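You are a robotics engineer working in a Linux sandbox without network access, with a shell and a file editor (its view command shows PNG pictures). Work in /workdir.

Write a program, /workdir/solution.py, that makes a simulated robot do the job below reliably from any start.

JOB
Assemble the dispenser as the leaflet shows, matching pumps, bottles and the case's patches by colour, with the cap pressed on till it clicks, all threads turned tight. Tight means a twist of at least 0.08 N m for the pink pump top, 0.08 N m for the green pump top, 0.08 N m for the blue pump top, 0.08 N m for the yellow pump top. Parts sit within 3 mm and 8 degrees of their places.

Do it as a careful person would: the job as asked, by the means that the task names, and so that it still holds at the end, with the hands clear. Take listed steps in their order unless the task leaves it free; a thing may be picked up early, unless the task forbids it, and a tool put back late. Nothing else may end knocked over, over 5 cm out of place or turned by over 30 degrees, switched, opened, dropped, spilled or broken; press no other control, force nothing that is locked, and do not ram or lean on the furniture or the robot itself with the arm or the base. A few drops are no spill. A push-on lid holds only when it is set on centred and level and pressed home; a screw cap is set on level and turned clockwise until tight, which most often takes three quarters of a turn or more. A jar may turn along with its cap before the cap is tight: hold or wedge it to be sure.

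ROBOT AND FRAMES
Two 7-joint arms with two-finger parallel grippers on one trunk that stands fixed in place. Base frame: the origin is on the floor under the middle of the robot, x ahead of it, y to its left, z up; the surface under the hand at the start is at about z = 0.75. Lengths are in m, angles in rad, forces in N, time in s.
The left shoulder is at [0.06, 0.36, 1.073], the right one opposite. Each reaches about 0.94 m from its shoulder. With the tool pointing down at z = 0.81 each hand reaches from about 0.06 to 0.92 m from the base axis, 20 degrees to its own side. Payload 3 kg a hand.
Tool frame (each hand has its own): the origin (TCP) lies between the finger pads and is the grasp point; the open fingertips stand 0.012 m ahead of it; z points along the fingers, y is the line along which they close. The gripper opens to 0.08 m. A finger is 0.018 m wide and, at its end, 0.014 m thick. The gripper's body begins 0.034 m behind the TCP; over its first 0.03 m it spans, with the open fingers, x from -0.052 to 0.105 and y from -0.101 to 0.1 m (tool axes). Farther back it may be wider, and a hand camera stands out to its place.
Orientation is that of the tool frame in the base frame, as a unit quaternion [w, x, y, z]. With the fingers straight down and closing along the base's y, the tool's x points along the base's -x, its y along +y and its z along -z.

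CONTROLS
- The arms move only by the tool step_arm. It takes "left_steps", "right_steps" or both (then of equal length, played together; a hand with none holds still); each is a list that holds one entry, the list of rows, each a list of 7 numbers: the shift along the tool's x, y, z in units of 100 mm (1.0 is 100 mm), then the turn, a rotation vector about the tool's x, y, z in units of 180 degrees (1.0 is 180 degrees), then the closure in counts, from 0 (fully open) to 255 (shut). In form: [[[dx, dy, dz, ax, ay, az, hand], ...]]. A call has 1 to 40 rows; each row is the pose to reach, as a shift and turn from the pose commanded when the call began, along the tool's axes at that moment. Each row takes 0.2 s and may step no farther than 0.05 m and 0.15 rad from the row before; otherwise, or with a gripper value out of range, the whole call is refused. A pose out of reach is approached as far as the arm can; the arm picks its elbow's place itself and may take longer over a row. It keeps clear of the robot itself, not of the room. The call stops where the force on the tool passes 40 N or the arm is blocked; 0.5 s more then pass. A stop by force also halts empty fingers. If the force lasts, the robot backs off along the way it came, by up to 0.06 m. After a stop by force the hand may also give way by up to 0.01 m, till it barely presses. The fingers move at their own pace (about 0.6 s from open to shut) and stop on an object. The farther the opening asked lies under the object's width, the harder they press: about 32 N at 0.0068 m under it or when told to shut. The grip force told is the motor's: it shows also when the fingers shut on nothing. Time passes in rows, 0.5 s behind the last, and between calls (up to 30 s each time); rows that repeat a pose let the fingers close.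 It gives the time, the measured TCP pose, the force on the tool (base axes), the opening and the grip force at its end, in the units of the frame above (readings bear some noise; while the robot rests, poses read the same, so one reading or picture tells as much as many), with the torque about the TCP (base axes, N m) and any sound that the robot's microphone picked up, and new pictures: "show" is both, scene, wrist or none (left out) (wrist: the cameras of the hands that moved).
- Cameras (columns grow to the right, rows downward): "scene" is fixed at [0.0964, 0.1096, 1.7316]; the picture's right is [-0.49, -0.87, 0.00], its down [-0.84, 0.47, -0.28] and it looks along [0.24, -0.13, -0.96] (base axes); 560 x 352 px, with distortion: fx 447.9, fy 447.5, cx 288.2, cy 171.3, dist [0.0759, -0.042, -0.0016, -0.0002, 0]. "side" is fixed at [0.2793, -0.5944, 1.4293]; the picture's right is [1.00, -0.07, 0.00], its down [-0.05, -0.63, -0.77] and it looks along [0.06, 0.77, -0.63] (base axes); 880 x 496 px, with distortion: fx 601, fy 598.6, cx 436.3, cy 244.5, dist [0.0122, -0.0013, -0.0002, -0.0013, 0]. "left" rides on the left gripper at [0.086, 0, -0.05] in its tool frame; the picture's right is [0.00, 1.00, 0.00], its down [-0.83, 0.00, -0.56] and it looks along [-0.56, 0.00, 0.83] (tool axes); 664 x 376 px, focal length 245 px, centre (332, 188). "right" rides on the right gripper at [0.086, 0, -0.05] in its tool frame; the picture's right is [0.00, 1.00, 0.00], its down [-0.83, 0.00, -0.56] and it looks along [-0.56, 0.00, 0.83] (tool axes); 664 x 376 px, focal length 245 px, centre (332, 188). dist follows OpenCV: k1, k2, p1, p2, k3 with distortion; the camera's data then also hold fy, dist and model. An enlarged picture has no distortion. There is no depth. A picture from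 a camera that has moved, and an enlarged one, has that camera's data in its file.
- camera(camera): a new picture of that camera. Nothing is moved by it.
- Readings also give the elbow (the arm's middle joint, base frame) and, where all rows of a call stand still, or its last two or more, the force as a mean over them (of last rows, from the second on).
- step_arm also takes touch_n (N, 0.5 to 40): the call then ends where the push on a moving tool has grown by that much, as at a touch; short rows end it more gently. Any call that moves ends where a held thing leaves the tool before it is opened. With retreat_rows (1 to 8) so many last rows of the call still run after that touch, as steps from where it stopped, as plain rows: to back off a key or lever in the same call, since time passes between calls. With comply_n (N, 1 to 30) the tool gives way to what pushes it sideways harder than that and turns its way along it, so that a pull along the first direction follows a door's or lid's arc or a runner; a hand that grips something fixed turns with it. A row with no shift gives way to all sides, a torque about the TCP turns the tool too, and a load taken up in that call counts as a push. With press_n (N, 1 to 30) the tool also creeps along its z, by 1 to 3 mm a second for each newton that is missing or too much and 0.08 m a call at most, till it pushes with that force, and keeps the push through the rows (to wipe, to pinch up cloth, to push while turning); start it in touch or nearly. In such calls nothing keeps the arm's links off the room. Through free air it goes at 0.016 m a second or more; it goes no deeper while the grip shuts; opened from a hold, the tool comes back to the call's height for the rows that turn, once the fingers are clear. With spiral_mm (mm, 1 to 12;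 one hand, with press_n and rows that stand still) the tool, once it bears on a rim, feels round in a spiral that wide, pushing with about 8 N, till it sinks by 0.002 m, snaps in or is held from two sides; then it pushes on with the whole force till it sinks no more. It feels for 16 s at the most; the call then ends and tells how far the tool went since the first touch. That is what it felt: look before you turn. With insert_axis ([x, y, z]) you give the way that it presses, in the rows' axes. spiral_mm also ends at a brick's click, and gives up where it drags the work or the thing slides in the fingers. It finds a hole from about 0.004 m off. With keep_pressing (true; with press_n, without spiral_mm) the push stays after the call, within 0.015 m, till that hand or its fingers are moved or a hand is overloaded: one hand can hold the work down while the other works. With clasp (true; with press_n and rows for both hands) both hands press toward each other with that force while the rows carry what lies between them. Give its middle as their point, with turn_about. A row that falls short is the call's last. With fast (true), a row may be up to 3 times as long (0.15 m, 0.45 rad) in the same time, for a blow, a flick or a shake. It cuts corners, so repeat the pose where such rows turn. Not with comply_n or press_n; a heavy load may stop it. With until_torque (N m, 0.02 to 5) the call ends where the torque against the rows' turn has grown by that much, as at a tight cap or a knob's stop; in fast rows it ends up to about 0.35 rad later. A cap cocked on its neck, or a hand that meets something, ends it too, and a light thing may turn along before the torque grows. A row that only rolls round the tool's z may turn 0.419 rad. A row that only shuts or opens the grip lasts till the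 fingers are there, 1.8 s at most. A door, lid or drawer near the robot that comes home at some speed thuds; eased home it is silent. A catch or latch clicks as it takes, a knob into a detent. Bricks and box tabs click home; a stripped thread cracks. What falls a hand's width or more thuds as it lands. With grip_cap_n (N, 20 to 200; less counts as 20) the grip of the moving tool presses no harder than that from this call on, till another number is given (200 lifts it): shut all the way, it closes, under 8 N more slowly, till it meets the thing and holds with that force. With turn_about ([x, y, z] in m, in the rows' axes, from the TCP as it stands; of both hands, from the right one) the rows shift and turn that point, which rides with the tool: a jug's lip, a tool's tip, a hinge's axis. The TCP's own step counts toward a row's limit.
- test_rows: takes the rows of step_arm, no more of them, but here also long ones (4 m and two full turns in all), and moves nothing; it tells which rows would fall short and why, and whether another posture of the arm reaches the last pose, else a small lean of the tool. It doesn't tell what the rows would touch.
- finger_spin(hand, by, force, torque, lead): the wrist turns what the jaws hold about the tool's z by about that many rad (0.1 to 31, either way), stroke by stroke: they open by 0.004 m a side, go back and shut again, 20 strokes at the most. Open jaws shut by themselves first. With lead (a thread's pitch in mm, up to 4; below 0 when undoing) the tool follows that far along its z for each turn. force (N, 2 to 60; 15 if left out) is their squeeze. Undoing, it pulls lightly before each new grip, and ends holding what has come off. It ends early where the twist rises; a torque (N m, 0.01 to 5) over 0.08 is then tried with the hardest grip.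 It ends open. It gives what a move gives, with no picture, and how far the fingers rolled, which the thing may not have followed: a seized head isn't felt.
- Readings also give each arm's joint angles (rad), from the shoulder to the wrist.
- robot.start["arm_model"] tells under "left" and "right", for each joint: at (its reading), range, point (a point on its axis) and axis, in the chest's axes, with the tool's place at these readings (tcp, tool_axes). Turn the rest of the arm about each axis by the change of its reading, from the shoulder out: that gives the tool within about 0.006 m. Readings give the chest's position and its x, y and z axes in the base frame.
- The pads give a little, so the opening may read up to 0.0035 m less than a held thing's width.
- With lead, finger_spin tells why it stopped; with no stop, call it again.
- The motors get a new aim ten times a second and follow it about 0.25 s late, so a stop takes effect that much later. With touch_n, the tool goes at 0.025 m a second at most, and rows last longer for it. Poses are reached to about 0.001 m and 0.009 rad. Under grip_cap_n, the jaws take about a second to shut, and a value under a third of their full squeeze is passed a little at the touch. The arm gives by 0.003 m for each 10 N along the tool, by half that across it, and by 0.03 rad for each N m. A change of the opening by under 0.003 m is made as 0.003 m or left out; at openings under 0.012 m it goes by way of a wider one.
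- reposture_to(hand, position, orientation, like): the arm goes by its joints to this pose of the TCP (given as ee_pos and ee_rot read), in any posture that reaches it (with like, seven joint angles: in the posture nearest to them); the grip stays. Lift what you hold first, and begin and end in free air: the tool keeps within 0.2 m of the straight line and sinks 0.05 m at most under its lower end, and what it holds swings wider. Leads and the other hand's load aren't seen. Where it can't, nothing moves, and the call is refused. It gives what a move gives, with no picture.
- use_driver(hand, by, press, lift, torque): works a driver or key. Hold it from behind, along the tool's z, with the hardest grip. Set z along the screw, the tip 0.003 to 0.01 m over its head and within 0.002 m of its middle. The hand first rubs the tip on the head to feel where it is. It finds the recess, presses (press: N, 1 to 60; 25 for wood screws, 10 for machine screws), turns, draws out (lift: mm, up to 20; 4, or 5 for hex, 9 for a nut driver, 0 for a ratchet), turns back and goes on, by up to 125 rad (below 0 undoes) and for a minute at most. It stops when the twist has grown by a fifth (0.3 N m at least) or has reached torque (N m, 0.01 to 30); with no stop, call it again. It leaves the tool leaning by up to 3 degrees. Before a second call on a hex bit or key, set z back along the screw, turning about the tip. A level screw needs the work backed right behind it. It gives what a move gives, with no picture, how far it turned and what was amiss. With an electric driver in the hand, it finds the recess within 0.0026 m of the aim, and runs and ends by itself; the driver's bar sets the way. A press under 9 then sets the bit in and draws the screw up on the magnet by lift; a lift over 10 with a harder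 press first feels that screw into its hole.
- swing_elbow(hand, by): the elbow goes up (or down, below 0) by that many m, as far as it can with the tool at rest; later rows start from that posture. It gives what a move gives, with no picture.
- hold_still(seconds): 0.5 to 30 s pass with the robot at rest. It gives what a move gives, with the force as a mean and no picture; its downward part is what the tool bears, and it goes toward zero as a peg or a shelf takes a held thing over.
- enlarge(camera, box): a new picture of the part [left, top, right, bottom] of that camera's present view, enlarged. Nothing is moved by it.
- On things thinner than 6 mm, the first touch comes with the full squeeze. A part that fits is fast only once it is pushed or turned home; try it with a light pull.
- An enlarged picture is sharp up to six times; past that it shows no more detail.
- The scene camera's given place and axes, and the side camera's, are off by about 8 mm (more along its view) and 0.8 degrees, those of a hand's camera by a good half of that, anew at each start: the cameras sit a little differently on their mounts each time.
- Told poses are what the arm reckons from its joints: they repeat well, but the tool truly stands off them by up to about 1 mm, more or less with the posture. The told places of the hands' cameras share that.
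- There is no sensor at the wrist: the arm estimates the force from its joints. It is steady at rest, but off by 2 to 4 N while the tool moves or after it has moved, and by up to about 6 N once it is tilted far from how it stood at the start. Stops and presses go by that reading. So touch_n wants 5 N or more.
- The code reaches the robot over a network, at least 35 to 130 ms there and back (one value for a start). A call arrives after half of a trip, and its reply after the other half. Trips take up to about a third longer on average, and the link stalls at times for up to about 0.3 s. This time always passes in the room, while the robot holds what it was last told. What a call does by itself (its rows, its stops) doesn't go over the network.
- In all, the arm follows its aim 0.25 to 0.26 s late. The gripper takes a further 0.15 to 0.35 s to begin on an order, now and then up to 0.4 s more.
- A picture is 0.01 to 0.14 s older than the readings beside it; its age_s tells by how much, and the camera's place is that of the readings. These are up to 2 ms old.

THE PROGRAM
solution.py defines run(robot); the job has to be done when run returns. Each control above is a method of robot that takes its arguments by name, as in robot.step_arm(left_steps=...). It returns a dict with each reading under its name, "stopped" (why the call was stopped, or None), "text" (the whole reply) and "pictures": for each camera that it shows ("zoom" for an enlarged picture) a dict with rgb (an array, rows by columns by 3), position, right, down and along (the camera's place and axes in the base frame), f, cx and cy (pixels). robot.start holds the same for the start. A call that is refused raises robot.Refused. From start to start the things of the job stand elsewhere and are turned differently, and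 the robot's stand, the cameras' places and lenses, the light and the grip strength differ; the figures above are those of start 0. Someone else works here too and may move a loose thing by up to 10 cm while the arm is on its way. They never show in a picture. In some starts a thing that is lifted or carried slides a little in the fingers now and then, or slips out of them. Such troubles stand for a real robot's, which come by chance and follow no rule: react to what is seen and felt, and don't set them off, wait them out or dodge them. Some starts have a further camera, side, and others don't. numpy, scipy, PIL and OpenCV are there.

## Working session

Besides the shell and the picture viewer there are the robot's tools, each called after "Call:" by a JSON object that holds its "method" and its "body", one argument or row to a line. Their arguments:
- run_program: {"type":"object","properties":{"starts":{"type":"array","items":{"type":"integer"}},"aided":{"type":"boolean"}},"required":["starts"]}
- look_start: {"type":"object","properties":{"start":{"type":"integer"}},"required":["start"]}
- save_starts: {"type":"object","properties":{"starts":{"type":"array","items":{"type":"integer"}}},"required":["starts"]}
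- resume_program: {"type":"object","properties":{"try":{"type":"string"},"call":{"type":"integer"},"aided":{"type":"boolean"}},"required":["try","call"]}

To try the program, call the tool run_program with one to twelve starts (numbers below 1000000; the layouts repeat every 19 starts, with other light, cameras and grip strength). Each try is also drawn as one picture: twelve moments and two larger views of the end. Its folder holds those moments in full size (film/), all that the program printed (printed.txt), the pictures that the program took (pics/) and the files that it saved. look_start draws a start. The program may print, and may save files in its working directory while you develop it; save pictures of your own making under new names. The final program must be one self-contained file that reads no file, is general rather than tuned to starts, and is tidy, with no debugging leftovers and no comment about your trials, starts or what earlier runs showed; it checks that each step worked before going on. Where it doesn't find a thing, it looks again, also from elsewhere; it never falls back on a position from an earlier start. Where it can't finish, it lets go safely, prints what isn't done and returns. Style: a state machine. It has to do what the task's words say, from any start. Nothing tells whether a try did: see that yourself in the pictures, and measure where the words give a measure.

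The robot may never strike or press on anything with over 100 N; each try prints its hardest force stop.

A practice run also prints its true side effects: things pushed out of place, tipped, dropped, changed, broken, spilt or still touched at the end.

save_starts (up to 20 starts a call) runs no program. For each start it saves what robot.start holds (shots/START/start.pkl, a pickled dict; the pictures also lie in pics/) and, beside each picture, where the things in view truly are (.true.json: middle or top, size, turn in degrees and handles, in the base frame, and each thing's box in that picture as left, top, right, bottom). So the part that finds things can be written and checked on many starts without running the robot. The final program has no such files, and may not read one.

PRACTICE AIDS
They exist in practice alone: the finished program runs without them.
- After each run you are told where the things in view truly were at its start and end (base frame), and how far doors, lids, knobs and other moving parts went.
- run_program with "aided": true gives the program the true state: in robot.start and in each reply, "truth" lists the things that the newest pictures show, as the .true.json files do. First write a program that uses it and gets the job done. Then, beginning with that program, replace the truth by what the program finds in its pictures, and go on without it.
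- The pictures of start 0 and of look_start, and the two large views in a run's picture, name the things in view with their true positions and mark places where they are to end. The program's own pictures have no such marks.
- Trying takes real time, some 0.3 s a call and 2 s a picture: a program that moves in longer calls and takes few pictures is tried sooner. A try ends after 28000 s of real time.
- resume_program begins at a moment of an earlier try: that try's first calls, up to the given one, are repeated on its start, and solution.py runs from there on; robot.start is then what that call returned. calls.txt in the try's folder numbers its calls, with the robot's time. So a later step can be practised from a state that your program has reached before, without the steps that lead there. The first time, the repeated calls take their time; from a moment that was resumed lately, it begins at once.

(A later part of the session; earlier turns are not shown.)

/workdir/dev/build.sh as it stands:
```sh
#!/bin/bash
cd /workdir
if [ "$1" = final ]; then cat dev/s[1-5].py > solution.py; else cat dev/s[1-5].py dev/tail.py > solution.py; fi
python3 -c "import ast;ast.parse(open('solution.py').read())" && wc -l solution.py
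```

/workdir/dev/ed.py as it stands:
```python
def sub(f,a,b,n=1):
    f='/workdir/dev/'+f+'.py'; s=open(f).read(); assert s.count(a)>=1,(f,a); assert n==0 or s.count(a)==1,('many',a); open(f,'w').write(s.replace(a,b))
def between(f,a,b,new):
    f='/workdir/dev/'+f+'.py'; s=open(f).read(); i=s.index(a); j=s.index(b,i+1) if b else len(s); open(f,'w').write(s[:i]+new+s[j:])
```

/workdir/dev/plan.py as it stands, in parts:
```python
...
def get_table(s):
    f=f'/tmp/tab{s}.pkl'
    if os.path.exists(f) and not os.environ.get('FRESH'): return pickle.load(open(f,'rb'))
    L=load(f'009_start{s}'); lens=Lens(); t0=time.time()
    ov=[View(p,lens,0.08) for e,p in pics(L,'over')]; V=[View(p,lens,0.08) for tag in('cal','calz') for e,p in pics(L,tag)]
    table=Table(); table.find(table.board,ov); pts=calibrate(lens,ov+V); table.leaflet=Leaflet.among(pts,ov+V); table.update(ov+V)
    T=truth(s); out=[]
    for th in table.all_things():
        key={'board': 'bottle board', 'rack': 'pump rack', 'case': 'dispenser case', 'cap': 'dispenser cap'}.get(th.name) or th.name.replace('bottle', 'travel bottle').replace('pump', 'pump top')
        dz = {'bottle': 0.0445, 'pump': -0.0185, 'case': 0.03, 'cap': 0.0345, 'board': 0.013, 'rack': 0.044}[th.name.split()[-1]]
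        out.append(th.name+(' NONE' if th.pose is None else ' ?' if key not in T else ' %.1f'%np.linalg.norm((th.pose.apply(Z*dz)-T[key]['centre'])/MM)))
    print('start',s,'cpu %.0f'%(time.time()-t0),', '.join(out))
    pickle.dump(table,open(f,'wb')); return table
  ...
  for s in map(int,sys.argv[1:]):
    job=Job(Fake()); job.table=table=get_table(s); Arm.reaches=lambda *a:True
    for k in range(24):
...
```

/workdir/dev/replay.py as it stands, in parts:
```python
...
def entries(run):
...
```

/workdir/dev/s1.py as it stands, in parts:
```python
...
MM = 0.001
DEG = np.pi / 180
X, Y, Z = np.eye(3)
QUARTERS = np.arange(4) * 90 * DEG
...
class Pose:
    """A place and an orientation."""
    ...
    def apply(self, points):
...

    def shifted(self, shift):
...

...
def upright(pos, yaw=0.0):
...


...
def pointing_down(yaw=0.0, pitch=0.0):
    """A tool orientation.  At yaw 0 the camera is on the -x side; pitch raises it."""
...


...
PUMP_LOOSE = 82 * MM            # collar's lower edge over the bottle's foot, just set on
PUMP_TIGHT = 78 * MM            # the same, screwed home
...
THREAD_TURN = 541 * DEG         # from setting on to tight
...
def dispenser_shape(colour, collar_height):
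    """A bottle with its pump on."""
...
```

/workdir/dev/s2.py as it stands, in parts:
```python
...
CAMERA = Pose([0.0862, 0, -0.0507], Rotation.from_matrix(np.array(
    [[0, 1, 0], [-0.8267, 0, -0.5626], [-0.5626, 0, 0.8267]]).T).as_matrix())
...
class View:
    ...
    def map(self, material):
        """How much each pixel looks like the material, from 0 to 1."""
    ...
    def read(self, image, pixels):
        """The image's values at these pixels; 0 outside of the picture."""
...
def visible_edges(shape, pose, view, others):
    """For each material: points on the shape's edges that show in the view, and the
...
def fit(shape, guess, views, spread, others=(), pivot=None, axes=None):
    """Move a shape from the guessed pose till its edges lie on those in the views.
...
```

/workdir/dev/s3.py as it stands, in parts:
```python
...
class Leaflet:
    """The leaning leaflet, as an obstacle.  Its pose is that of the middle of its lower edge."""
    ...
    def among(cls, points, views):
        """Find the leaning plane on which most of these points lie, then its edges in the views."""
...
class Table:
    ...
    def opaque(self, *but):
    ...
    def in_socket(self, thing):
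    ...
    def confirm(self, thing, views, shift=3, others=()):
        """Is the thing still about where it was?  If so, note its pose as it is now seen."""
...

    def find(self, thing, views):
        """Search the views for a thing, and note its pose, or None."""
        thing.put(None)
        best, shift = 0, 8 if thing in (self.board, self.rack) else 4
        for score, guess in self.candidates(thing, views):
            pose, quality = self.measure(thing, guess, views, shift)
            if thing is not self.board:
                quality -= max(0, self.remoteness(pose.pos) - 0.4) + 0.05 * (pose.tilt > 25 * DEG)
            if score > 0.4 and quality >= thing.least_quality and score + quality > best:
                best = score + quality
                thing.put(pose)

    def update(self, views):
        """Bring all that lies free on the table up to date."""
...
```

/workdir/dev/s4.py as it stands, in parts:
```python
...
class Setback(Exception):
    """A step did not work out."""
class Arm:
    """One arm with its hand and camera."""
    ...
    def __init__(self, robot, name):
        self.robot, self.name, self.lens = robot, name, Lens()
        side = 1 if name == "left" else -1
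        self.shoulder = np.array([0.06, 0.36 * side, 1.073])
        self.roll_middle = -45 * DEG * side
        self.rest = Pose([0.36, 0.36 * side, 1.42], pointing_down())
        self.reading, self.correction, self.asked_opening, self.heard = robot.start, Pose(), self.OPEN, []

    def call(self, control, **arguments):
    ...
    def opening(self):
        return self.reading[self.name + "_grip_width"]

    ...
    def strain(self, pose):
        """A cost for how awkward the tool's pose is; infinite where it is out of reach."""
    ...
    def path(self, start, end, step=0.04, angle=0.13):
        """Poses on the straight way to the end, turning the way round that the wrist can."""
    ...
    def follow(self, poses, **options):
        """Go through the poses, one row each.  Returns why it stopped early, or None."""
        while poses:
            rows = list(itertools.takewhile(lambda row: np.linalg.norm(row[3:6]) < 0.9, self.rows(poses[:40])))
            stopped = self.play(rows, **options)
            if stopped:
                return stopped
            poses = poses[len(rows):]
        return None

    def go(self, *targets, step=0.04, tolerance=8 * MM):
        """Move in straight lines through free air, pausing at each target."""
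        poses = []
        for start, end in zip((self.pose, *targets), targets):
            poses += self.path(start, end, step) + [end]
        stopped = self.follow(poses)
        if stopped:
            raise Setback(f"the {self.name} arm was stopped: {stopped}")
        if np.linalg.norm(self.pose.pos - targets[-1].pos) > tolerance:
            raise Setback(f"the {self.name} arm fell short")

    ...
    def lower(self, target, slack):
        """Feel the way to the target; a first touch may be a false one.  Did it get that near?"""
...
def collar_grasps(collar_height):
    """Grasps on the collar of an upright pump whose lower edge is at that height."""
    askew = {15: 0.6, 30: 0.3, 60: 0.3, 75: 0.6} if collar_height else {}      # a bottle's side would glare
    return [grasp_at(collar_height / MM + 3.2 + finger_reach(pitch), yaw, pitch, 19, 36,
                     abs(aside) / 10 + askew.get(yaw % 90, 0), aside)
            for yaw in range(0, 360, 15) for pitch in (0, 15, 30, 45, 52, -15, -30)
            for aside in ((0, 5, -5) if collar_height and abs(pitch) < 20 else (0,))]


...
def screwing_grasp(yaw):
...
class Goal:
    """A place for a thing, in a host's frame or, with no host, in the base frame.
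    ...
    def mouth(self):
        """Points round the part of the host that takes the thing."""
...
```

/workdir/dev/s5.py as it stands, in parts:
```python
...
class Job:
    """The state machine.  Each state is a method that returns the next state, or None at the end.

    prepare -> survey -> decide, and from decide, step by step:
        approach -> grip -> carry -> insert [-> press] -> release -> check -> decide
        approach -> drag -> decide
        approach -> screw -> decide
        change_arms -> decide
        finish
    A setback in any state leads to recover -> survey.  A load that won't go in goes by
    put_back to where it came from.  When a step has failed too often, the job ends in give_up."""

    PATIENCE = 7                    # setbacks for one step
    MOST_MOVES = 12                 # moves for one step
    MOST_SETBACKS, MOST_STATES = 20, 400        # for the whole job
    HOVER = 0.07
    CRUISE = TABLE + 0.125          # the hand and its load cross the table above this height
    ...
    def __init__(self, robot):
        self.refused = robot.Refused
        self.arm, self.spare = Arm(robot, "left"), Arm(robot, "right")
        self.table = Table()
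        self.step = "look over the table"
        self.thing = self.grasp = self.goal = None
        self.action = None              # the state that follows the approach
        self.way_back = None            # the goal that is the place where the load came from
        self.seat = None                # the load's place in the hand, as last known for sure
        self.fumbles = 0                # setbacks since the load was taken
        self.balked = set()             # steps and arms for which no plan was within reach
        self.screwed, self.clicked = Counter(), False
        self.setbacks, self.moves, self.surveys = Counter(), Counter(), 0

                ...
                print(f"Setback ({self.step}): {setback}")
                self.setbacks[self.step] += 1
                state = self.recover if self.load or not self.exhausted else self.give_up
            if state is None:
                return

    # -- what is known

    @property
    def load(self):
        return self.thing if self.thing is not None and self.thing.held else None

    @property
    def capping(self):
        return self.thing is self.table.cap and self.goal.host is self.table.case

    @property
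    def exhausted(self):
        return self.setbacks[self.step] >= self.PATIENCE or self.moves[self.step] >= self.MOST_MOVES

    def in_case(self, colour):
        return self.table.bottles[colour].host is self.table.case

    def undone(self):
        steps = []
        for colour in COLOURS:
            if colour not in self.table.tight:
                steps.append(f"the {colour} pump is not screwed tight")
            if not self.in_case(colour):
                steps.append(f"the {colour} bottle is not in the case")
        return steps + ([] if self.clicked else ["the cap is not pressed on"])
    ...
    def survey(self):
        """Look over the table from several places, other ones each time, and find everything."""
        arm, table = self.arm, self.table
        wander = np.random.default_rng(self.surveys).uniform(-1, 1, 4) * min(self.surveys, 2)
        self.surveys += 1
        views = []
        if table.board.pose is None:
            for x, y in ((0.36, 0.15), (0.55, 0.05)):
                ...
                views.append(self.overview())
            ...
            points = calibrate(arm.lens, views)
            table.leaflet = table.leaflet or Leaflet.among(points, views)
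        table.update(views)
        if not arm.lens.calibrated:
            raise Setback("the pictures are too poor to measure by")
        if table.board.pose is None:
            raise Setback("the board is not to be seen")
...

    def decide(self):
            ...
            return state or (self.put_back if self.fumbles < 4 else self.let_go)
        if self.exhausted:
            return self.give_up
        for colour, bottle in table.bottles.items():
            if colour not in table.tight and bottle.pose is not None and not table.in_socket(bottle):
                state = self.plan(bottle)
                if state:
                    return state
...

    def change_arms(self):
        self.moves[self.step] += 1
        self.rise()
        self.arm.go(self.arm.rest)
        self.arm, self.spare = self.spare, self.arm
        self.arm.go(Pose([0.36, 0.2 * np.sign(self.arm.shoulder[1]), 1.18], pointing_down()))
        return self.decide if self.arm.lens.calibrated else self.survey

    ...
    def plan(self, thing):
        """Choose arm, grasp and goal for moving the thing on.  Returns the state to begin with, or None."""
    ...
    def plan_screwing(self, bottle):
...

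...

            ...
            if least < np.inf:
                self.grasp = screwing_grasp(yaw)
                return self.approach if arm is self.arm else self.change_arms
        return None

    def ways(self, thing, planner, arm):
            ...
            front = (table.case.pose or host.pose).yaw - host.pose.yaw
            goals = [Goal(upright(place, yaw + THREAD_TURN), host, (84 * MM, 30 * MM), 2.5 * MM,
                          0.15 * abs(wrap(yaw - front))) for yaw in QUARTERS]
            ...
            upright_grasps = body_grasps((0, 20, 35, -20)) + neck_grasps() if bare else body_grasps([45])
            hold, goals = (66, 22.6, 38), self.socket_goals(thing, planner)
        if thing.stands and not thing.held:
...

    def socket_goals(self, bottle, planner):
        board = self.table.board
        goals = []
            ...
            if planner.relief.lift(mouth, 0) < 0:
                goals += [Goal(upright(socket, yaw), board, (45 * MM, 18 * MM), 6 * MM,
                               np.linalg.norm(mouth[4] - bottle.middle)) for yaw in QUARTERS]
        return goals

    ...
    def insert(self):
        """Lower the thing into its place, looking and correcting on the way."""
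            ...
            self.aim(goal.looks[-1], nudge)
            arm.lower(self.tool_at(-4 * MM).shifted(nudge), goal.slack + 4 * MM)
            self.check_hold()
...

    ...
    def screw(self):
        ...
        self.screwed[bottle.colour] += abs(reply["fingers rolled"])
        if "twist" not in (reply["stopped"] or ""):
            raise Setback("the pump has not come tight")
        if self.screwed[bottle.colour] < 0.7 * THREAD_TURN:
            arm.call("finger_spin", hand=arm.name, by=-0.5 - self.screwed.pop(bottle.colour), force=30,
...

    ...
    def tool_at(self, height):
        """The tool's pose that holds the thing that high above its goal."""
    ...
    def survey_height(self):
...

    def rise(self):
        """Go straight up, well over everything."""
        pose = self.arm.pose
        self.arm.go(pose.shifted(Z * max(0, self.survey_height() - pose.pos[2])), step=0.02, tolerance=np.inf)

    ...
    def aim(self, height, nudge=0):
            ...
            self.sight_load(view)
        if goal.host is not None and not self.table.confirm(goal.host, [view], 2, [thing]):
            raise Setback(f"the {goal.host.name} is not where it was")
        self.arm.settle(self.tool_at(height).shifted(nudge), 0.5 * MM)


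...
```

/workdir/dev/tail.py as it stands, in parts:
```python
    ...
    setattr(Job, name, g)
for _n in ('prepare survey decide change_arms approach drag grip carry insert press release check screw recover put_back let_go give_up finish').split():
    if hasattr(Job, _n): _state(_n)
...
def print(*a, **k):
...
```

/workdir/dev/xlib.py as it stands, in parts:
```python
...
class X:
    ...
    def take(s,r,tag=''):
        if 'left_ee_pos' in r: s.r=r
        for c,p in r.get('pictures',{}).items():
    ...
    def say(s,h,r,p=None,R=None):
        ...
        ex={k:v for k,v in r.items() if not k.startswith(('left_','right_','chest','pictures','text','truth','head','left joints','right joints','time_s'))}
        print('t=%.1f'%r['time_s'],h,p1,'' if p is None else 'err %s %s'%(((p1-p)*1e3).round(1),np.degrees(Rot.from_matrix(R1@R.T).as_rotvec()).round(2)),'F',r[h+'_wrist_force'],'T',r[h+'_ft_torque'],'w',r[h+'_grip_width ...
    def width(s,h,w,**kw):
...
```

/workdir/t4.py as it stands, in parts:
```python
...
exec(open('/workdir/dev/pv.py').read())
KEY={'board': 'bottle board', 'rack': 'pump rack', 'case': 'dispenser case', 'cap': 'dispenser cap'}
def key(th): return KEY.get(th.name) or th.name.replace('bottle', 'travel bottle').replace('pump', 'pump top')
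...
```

```bash
cd /workdir; export OMP_NUM_THREADS=1 OPENBLAS_NUM_THREADS=1; python3 - <<'E'
exec(open('/workdir/dev/ed.py').read())
# 1 height error
sub('s3','''    def find(self, thing, views):''','''    def in_sight(self, thing, view, others):
        edges = visible_edges(thing.shape, thing.pose, view, self.opaque(thing) + list(others))
        return sum(len(points) for _, points, _, _ in edges) >= 25

    def height_error(self, views):
        """How much higher than they are the standing things appear in these views."""
        rises = [fit(thing.shape, thing.pose, views, (3, 3, 3, 0, 0, 0), self.opaque(thing))[0].pos - thing.pose.pos
                 for thing in self.opaque() if thing.pose.tilt < 0.01 * DEG]
        return np.mean(rises, axis=0)[2] if len(rises) > 3 else 0.0

    def find(self, thing, views):''')
sub('s5','''            table.leaflet = table.leaflet or Leaflet.among(points, views)
        table.update(views)
''','''            table.leaflet = table.leaflet or Leaflet.among(points, views)
            table.update(views)
            arm.lens.error = arm.lens.error.shifted(Z @ CAMERA.rot * table.height_error(views))
        table.update(views)
''')
# 2 pump slack
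sub('s5','(84 * MM, 30 * MM), 2.5 * MM,','(84 * MM, 30 * MM), 9 * MM,')
sub('s5','arm.lower(self.tool_at(-4 * MM).shifted(nudge), goal.slack + 4 * MM)','arm.lower(self.tool_at(-4 * MM).shifted(nudge), 6.5 * MM)')
# 3 pitches, sight
sub('s4','''                     abs(aside) / 10 + askew.get(yaw % 90, 0), aside)
            for yaw in range(0, 360, 15) for pitch in (0, 15, 30, 45, 52, -15, -30)''','''                     abs(aside) / 10 + askew.get(yaw % 90, 0) + max(0, pitch - 20) / 15, aside)
            for yaw in range(0, 360, 15) for pitch in (0, 15, 30, 45, 52, -15, -30, -38, -45)''')
sub('s5','''        if goal.host is not None and not self.table.confirm(goal.host, [view], 2, [thing]):
            raise Setback(f"the {goal.host.name} is not where it was")
''','''        if goal.host is not None and self.table.in_sight(goal.host, view, [thing]):
            if not self.table.confirm(goal.host, [view], 2, [thing]):
                raise Setback(f"the {goal.host.name} is not where it was")
''')
# 4 follow
sub('s4','''        while poses:
            rows = list(''','''        while poses and np.linalg.norm(poses[0].pos - self.pose.pos) < 0.05:
            rows = list(''')
sub('s4','''        """Go through the poses, one row each.  Returns why it stopped early, or None."""''','''        """Go through the poses, one row each, as far as the arm can.  Returns what stopped it, or None."""''')
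sub('s4','''        while poses and np.linalg.norm(poses[0].pos - self.pose.pos) < 0.05:
            rows = list(itertools.takewhile(lambda row: np.linalg.norm(row[3:6]) < 0.9, self.rows(poses[:40])))
''','''        while poses:
            rows = list(itertools.takewhile(lambda row: np.linalg.norm(row[3:6]) < 0.9, self.rows(poses[:40])))
            if not rows or np.linalg.norm(rows[0][:3]) > 0.5 or np.linalg.norm(rows[0][3:6]) > 0.15 / np.pi:
                break
''')
sub('s4','''        if np.linalg.norm(self.pose.pos - targets[-1].pos) > tolerance:''','''        if np.linalg.norm(self.pose.apply(Z * 0.05) - targets[-1].apply(Z * 0.05)) > tolerance:''')
# 5 order + socket cost
sub('s5','''            if colour not in table.tight and bottle.pose is not None and not table.in_socket(bottle):
                state = self.plan(bottle)''','''            if colour not in table.tight and bottle.pose is not None and bottle.stands and not table.in_socket(bottle):
                state = self.plan(bottle)''')
sub('s5','self.socket_goals(thing, planner)','self.socket_goals(thing, planner, arm)')
sub('s5','''    def socket_goals(self, bottle, planner):
        board = self.table.board''','''    def socket_goals(self, bottle, planner, arm):
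        """The free sockets.  Those over which the arm is at ease for screwing cost least."""
        board = self.table.board''')
sub('s5','''                goals += [Goal(upright(socket, yaw), board, (45 * MM, 18 * MM), 6 * MM,
                               np.linalg.norm(mouth[4] - bottle.middle)) for yaw in QUARTERS]''','''                cost = (min(arm.strain(Pose(mouth[4] + Z * 0.08, pointing_down())), 5)
                        + 3 * np.linalg.norm(mouth[4] - (self.table.rack.pose or board.pose).pos))
                goals += [Goal(upright(socket, yaw), board, (45 * MM, 18 * MM), 6 * MM, cost) for yaw in QUARTERS]''')
sub('s5','self.socket_goals(thing, planner, arm)','self.socket_goals(planner, arm)')
sub('s5','def socket_goals(self, bottle, planner, arm):','def socket_goals(self, planner, arm):')
# 6 screw again
sub('s5','''        if "twist" not in (reply["stopped"] or ""):
            raise Setback("the pump has not come tight")
''','''        if reply["stopped"] is None:
            arm.go(arm.pose.shifted(Z * self.HOVER), step=0.015)
            return self.decide
        if "twist" not in reply["stopped"]:
            raise Setback(f"the screwing was stopped: {reply['stopped']}")
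''')
sub('s5','''                self.grasp = screwing_grasp(yaw)
''','''                self.grasp = screwing_grasp(yaw)
                self.moves[self.step] += 1
''')
# 7 unwind
sub('s4','''    @property
    def closure(self):''','''    @property
    def wound_up(self):
        """Has the upper arm drifted far round its own axis?"""
        return abs(self.reading[self.name + "_joint angles"][2]) > 1.1

    def unwind(self):
        """Go to the ready pose, in the posture that the arm had at first.  Begin high over everything."""
        x, y, z, w = map(float, Rotation.from_matrix(self.ready.rot).as_quat())
        stopped = self.call("reposture_to", hand=self.name, position=self.ready.pos.tolist(), orientation=[w, x, y, z],
                            like=self.robot.start[self.name + "_joint angles"])["stopped"]
        if stopped:
            raise Setback(f"the {self.name} arm was stopped: {stopped}")

    @property
    def closure(self):''')
sub('s4','''        self.reading, self.correction,''','''        self.ready = Pose([0.45, 0.15 * side, 1.18], pointing_down())
        self.reading, self.correction,''')
sub('s5','''        self.arm.go(Pose([0.36, 0.2 * np.sign(self.arm.shoulder[1]), 1.18], pointing_down()))
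''','''        self.arm.go(self.arm.ready)
''')
sub('s5','''        if self.exhausted:
            return self.give_up
        for colour''','''        if self.exhausted:
            return self.give_up
        if self.arm.wound_up and not self.unwound:
            return self.unwind
        self.unwound = False
        for colour''')
sub('s5','''    def change_arms(self):''','''    def unwind(self):
        self.unwound = True
        self.rise(self.arm.ready.pos[2])
        self.arm.unwind()
        return self.decide

    def change_arms(self):''')
sub('s5','''    def rise(self):
        """Go straight up, well over everything."""
        pose = self.arm.pose
        self.arm.go(pose.shifted(Z * max(0, self.survey_height() - pose.pos[2])), step=0.02, tolerance=np.inf)''','''    def rise(self, height=1.16):
        """Go straight up, well over everything."""
        pose = self.arm.pose
        self.arm.go(pose.shifted(Z * max(0, height - pose.pos[2])), step=0.02, tolerance=np.inf)''')
sub('s5','''        self.rise()
        return self.survey''','''        self.rise(self.survey_height())
        return self.survey''')
sub('s5','''self.screwed, self.clicked = Counter(), False''','''self.screwed, self.clicked, self.unwound = Counter(), False, False''')
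sub('s5','''        change_arms -> decide
''','''        change_arms or unwind -> decide
''')
sub('tail',"decide change_arms approach","decide unwind change_arms approach")
sub('plan',"job.table=table=get_table(s); Arm.reaches=lambda *a:True","job.table=table=get_table(s); Arm.reaches=lambda *a:True; Arm.wound_up=False")
sub('plan',"table.update(ov+V)\n","table.update(ov+V); dz=table.height_error(ov+V); lens.error=lens.error.shifted(Z@CAMERA.rot*dz); table.update(ov+V); print('dz %.1f'%(dz/MM),'then %.1f'%(table.height_error(ov+V)/MM))\n")
E
dev/build.sh; (FRESH=1 python3 dev/plan.py 6 > o1.txt 2>&1 &) ; FRESH=1 python3 dev/plan.py 4 > o2.txt 2>&1; sleep 5; cut -c1-175 o1.txt o2.txt
```

```text
2008 solution.py
dz -0.5 then -0.1
start 6 cpu 92 board 1.1, rack 1.8, case 0.4, yellow bottle 0.5, blue bottle 0.7, pink bottle 1.1, green bottle 1.7, yellow pump 1.3, blue pump 0.9, pink pump 1.0, green pump 
   move the yellow pump                 grasp [ 0.  0. 17.] open 36 yaw -6 lean 38 -> yaw -83 lean 38 yellow bottle cost 1.3 2.0 1.5 cpu 0.2
   move the yellow bottle to the case   grasp [ 0.  0. 92.] open 36 yaw 51 lean 0 -> yaw -71 lean 0 case cost 0.0 0.1 0.7 cpu 0.6
   move the blue pump                   grasp [ 0.  0. 16.] open 36 yaw -36 lean 15 -> yaw -24 lean 15 blue bottle cost 0.5 0.7 0.9 cpu 0.2
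   move the blue bottle to the case     grasp [ 0.  0. 92.] open 36 yaw -85 lean 0 -> yaw 64 lean 0 case cost 0.0 0.1 1.4 cpu 0.6
   move the pink pump                   grasp [ 0.  0. 17.] open 36 yaw -36 lean 30 -> yaw 67 lean 30 pink bottle cost 1.0 0.6 1.2 cpu 0.2
   move the pink bottle to the case     grasp [ 0.  0. 92.] open 36 yaw -84 lean 0 -> yaw -26 lean 0 case cost 0.0 0.1 0.5 cpu 0.6
   move the green bottle                grasp [-6.  0. 66.] open 38 yaw 93 lean 41 -> yaw -85 lean 49 board cost 1.6 1.3 2.2 cpu 0.1
   move the green pump                  grasp [ 0.  0. 17.] open 36 yaw -51 lean 38 -> yaw -129 lean 38 green bottle cost 1.3 2.4 1.4 cpu 0.1
   move the green bottle to the case    grasp [-4. -4. 92.] open 36 yaw -40 lean 0 -> yaw -161 lean 0 case cost 0.5 0.1 1.8 cpu 0.7
   move the cap to the case             grasp [ 0.  0. 54.] open 80 yaw 24 lean 0 -> yaw -26 lean 0 case cost 0.0 0.0 0.3 cpu 0.1
dz -0.2 then -0.0
start 4 cpu 86 board ?, rack ?, case 0.5, yellow bottle 0.7, blue bottle 0.9, pink bottle 0.5, green bottle 1.0, yellow pump 0.6, blue pump 0.7, pink pump 0.6, green pump 0.6,
   move the pink bottle                 grasp [ 0.  0. 92.] open 28 yaw 17 lean 0 -> yaw -17 lean 0 board cost 1.0 0.0 1.0 cpu 0.1
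   move the yellow pump                 grasp [ 0.  0. 14.] open 36 yaw -142 lean 0 -> yaw 45 lean 0 yellow bottle cost 0.0 0.7 0.8 cpu 0.2
   move the yellow bottle to the case   grasp [ 0.  0. 92.] open 36 yaw -31 lean 0 -> yaw -33 lean 0 case cost 0.0 0.3 0.1 cpu 0.5
   move the blue pump                   grasp [ 0.  0. 14.] open 36 yaw -142 lean 0 -> yaw 44 lean 0 blue bottle cost 0.0 0.7 0.6 cpu 0.4
   move the blue bottle to the case     grasp [ 0.  0. 92.] open 36 yaw -47 lean 0 -> yaw -48 lean 0 case cost 0.3 0.1 1.6 cpu 0.6
   move the pink pump                   grasp [ 0.  0. 14.] open 36 yaw 8 lean 0 -> yaw -166 lean 0 pink bottle cost 0.0 0.5 0.8 cpu 0.4
   move the pink bottle to the case     grasp [ 0.  0. 92.] open 36 yaw 13 lean 0 -> yaw 12 lean 0 case cost 0.0 0.0 0.5 cpu 0.7
   move the green bottle                grasp [-3.  0. 45.] open 38 yaw 4 lean 0 -> yaw 0 lean 0 [0.3444 0.4372 0.7614] cost 3.0 1.7 3.6 cpu 0.4
   move the green bottle                grasp [-6.  0. 66.] open 38 yaw -0 lean 45 -> yaw -167 lean 45 board cost 1.5 0.6 3.1 cpu 0.1
   move the green pump                  grasp [ 0.  0. 16.] open 36 yaw -217 lean 15 -> yaw -31 lean 15 green bottle cost 0.5 1.0 0.6 cpu 0.3
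   move the green bottle to the case    grasp [-4. -4. 92.] open 36 yaw -122 lean 0 -> yaw -123 lean 0 case cost 0.5 1.4 1.7 cpu 0.9
   move the cap to the case             grasp [ 0.  0. 54.] open 80 yaw -24 lean 0 -> yaw 12 lean 0 case cost 0.0 0.3 0.1 cpu 0.1
```

```bash
cd /workdir; export OMP_NUM_THREADS=1 OPENBLAS_NUM_THREADS=1; cat > dev/moves.py <<'E'
"""list jumps of things in the truth of an aided run while the gripper is not holding them"""
import sys; sys.path.insert(0,'/workdir/dev')
from replay import *
for run in sys.argv[1:]:
    L=entries(run); last={}; out=[]
    for i,(n,k,e) in enumerate(L):
        if isinstance(e,str): continue
        for t in e.get('truth') or []:
            nm=t['name']; c=np.array(t['centre'])
            if nm in last:
                d=np.linalg.norm(c-last[nm][1])
                near=min(np.linalg.norm(np.array(x[a+'_ee_pos'])-cc) if x[a+'_grip_width']<0.06 and x[a+'_gripper_force']>5 else 9 for j,cc in ((i,c),last[nm]) for x in [[q[2] for q in L[:j+1] if not isinstance(q[2],str) and 'left_ee_pos' in q[2]][-1]] for a in('left','right'))
                if d>0.004 and near>0.065: out.append('%s %d-%d %s'%(nm.replace('travel ','').replace('dispenser ',''),last[nm][0],i,((c-last[nm][1])*1000).round().astype(int)))
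            last[nm]=(i,c)
    print(run,'; '.join(out))
E
python3 dev/moves.py 017_start42 017_start43 017_start44 017_start50 | cut -c1-900
```

```text
017_start42 yellow pump top 128-129 [ 0  0 -4]; blue pump top 186-187 [-1  0 -4]; pink pump top 244-245 [-1 -1 -4]; green pump top 308-309 [-1  0 -4]
017_start43 yellow pump top 98-99 [ 0  0 -4]; blue pump top 154-155 [-1  0 -4]; pink pump top 210-211 [ 0  0 -4]; green pump top 264-265 [ 0  0 -4]
017_start44 yellow pump top 97-98 [ 0  0 -4]; blue pump top 151-152 [-1 -1 -4]; cap 157-158 [-13  44   0]; pink pump top 374-375 [-1  0 -4]; case 639-640 [4 0 0]; pink bottle 639-640 [4 0 1]; blue bottle 639-640 [4 0 0]; yellow bottle 639-640 [4 0 0]; pink pump top 639-640 [4 0 0]; yellow pump top 639-640 [4 0 0]; green pump top 641-642 [16 -5  0]
017_start50 yellow pump top 99-100 [-1 -1 -4]; blue pump top 284-285 [-1  1 -4]; pink pump top 479-480 [-1  0 -4]; green pump top 673-674 [ 0 -1 -4]
```

```bash
cd /workdir; export OMP_NUM_THREADS=1 OPENBLAS_NUM_THREADS=1; cat > t3.py <<'E'
import sys; sys.path.insert(0,'dev')
from replay import *
np.set_printoptions(precision=3,suppress=True,linewidth=200)
L=entries('017_start44')
for i in range(150,162):
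    n,k,e=L[i]; c=[t['centre'] for t in e.get('truth') or [] if t['name']=='dispenser cap']
    print(i,n,e.get('time_s'),e.get('left_ee_pos'),e.get('left_ee_rot'),e.get('left_wrist_force'),c, e.get('heard'))
E
python3 t3.py; grep -n "^\[15[0-9] " runs/017_start44/trace.txt
```

```text
150 step_arm 263.7 [0.7288, 0.1, 0.8774] [-0.001, -0.18, 0.984, 0.002] [0.4, 0.4, 1.5] [[0.66, 0.138, 0.796]] None
151 step_arm 265.2 [0.7274, 0.0994, 0.8588] [-0.001, -0.18, 0.984, 0.002] [0.5, 0.7, 2.3] [[0.66, 0.138, 0.796]] None
152 finger_spin 303.6 [0.7266, 0.0996, 0.8556] [-0.001, 0.866, 0.5, -0.002] [-0.3, -0.3, 0.5] [[0.658, 0.138, 0.796]] None
153 step_arm 304.9 [0.7265, 0.1002, 0.8959] [-0.001, 0.866, 0.5, -0.002] [0.1, 0.0, -0.1] [[0.658, 0.138, 0.796]] None
154 test_rows None None None None [[0.658, 0.138, 0.796]] None
155 step_arm 307.8 [0.7282, 0.0986, 0.9243] [-0.001, 0.669, 0.743, 0.001] [-1.6, -0.4, 0.3] [[0.658, 0.138, 0.796]] None
156 step_arm 308.8 [0.7278, 0.0986, 0.9238] [-0.001, 0.67, 0.743, 0.001] [-1.3, -0.2, 0.5] [[0.658, 0.138, 0.796]] None
157 enlarge None None None None [[0.658, 0.138, 0.796]] None
158 step_arm 310.1 [0.7254, 0.0989, 0.8835] [0.001, 0.693, 0.721, -0.001] [1.1, -0.7, 0.9] [[0.645, 0.182, 0.796]] None
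159 enlarge None None None None [[0.645, 0.182, 0.796]] None
160 step_arm 311.3 [0.7256, 0.0983, 0.8744] [0.001, 0.69, 0.724, -0.001] [-0.6, 0.2, 2.5] [[0.645, 0.182, 0.796]] None
161 step_arm 313.1 [0.7258, 0.0982, 0.8536] [0.001, 0.69, 0.724, -0.001] [-0.5, 0.6, 2.4] [[0.645, 0.182, 0.796]] None
140:[153 t=305 r=621] decide: screw the blue pump tight
141:[154 t=305 r=622] approach: move the blue bottle to the case
145:[159 t=310 r=629] grip: move the blue bottle to the case
```

```bash
cd /workdir; export OMP_NUM_THREADS=1 OPENBLAS_NUM_THREADS=1; cat >> dev/moves.py <<'E'
    from scipy.spatial.transform import Rotation
    prev={}; out=[]
    for i,(n,k,e) in enumerate(L):
        if isinstance(e,str) or 'left_ee_pos' not in e or n!='step_arm': continue
        for a in('left','right'):
            if e[a+'_gripper_force']<5 or e[a+'_grip_width']<0.005:
                if prev.get(a) and e[a+'_gripper_force']>5: out.append('LOST %d'%i)
                prev[a]=None; continue
            w,x,y,z=e[a+'_ee_rot']; R=Rotation.from_quat([x,y,z,w]).as_matrix(); p=np.array(e[a+'_ee_pos'])
            cur={t['name']:(np.array(t['centre'])-p)@R for t in e.get('truth') or []}
            if not prev.get(a):
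                c=[nm for nm in cur if ('pump top' in nm or 'travel' in nm or nm=='dispenser cap')]
                if not c: continue
                nm=min(c,key=lambda nm:np.linalg.norm(cur[nm])+0.5*abs(cur[nm][1])*4); prev[a]=(nm,cur[nm]); continue
            nm,old=prev[a]
            if nm in cur:
                if np.linalg.norm(cur[nm]-old)>0.0022: out.append('%s %d %s'%(nm.replace('travel ','').replace('dispenser ',''),i,((cur[nm]-old)*1000).round().astype(int)))
                prev[a]=(nm,cur[nm])
    print('   slides:','; '.join(out))
E
sed -i 's/if d>0.004 and/if d>0.006 and/' dev/moves.py; python3 dev/moves.py 017_start42 017_start43 017_start44 017_start50 | cut -c1-700
```

```text
017_start42 
   slides: 
017_start43 
   slides: 
017_start44 cap 157-158 [-13  44   0]; green pump top 641-642 [16 -5  0]
   slides: yellow pump top 79 [-2  0  1]; blue pump top 165 [2 1 0]; pink pump top 233 [ 3 -1  0]; pink pump top 390 [ 1 -2  0]; green pump top 496 [3 0 1]; green pump top 565 [ 0 -2 -1]
017_start50 
   slides: yellow pump top 79 [ 2 -1  0]; blue pump top 146 [2 1 0]; pink pump top 320 [ 1 -2 -1]; green pump top 515 [ 2 -1  0]
```

```bash
cd /workdir; python3 - <<'E'
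exec(open('/workdir/dev/ed.py').read())
sub('s5','''        if reply["stopped"] is None:
            arm.go(''','''        if reply["stopped"] is None:
            share = min(self.screwed[bottle.colour] / THREAD_TURN, 1)
            bottle.shape = dispenser_shape(bottle.colour, PUMP_LOOSE + share * (PUMP_TIGHT - PUMP_LOOSE))
            arm.go(''')
E
dev/build.sh
```

```text
2010 solution.py
```

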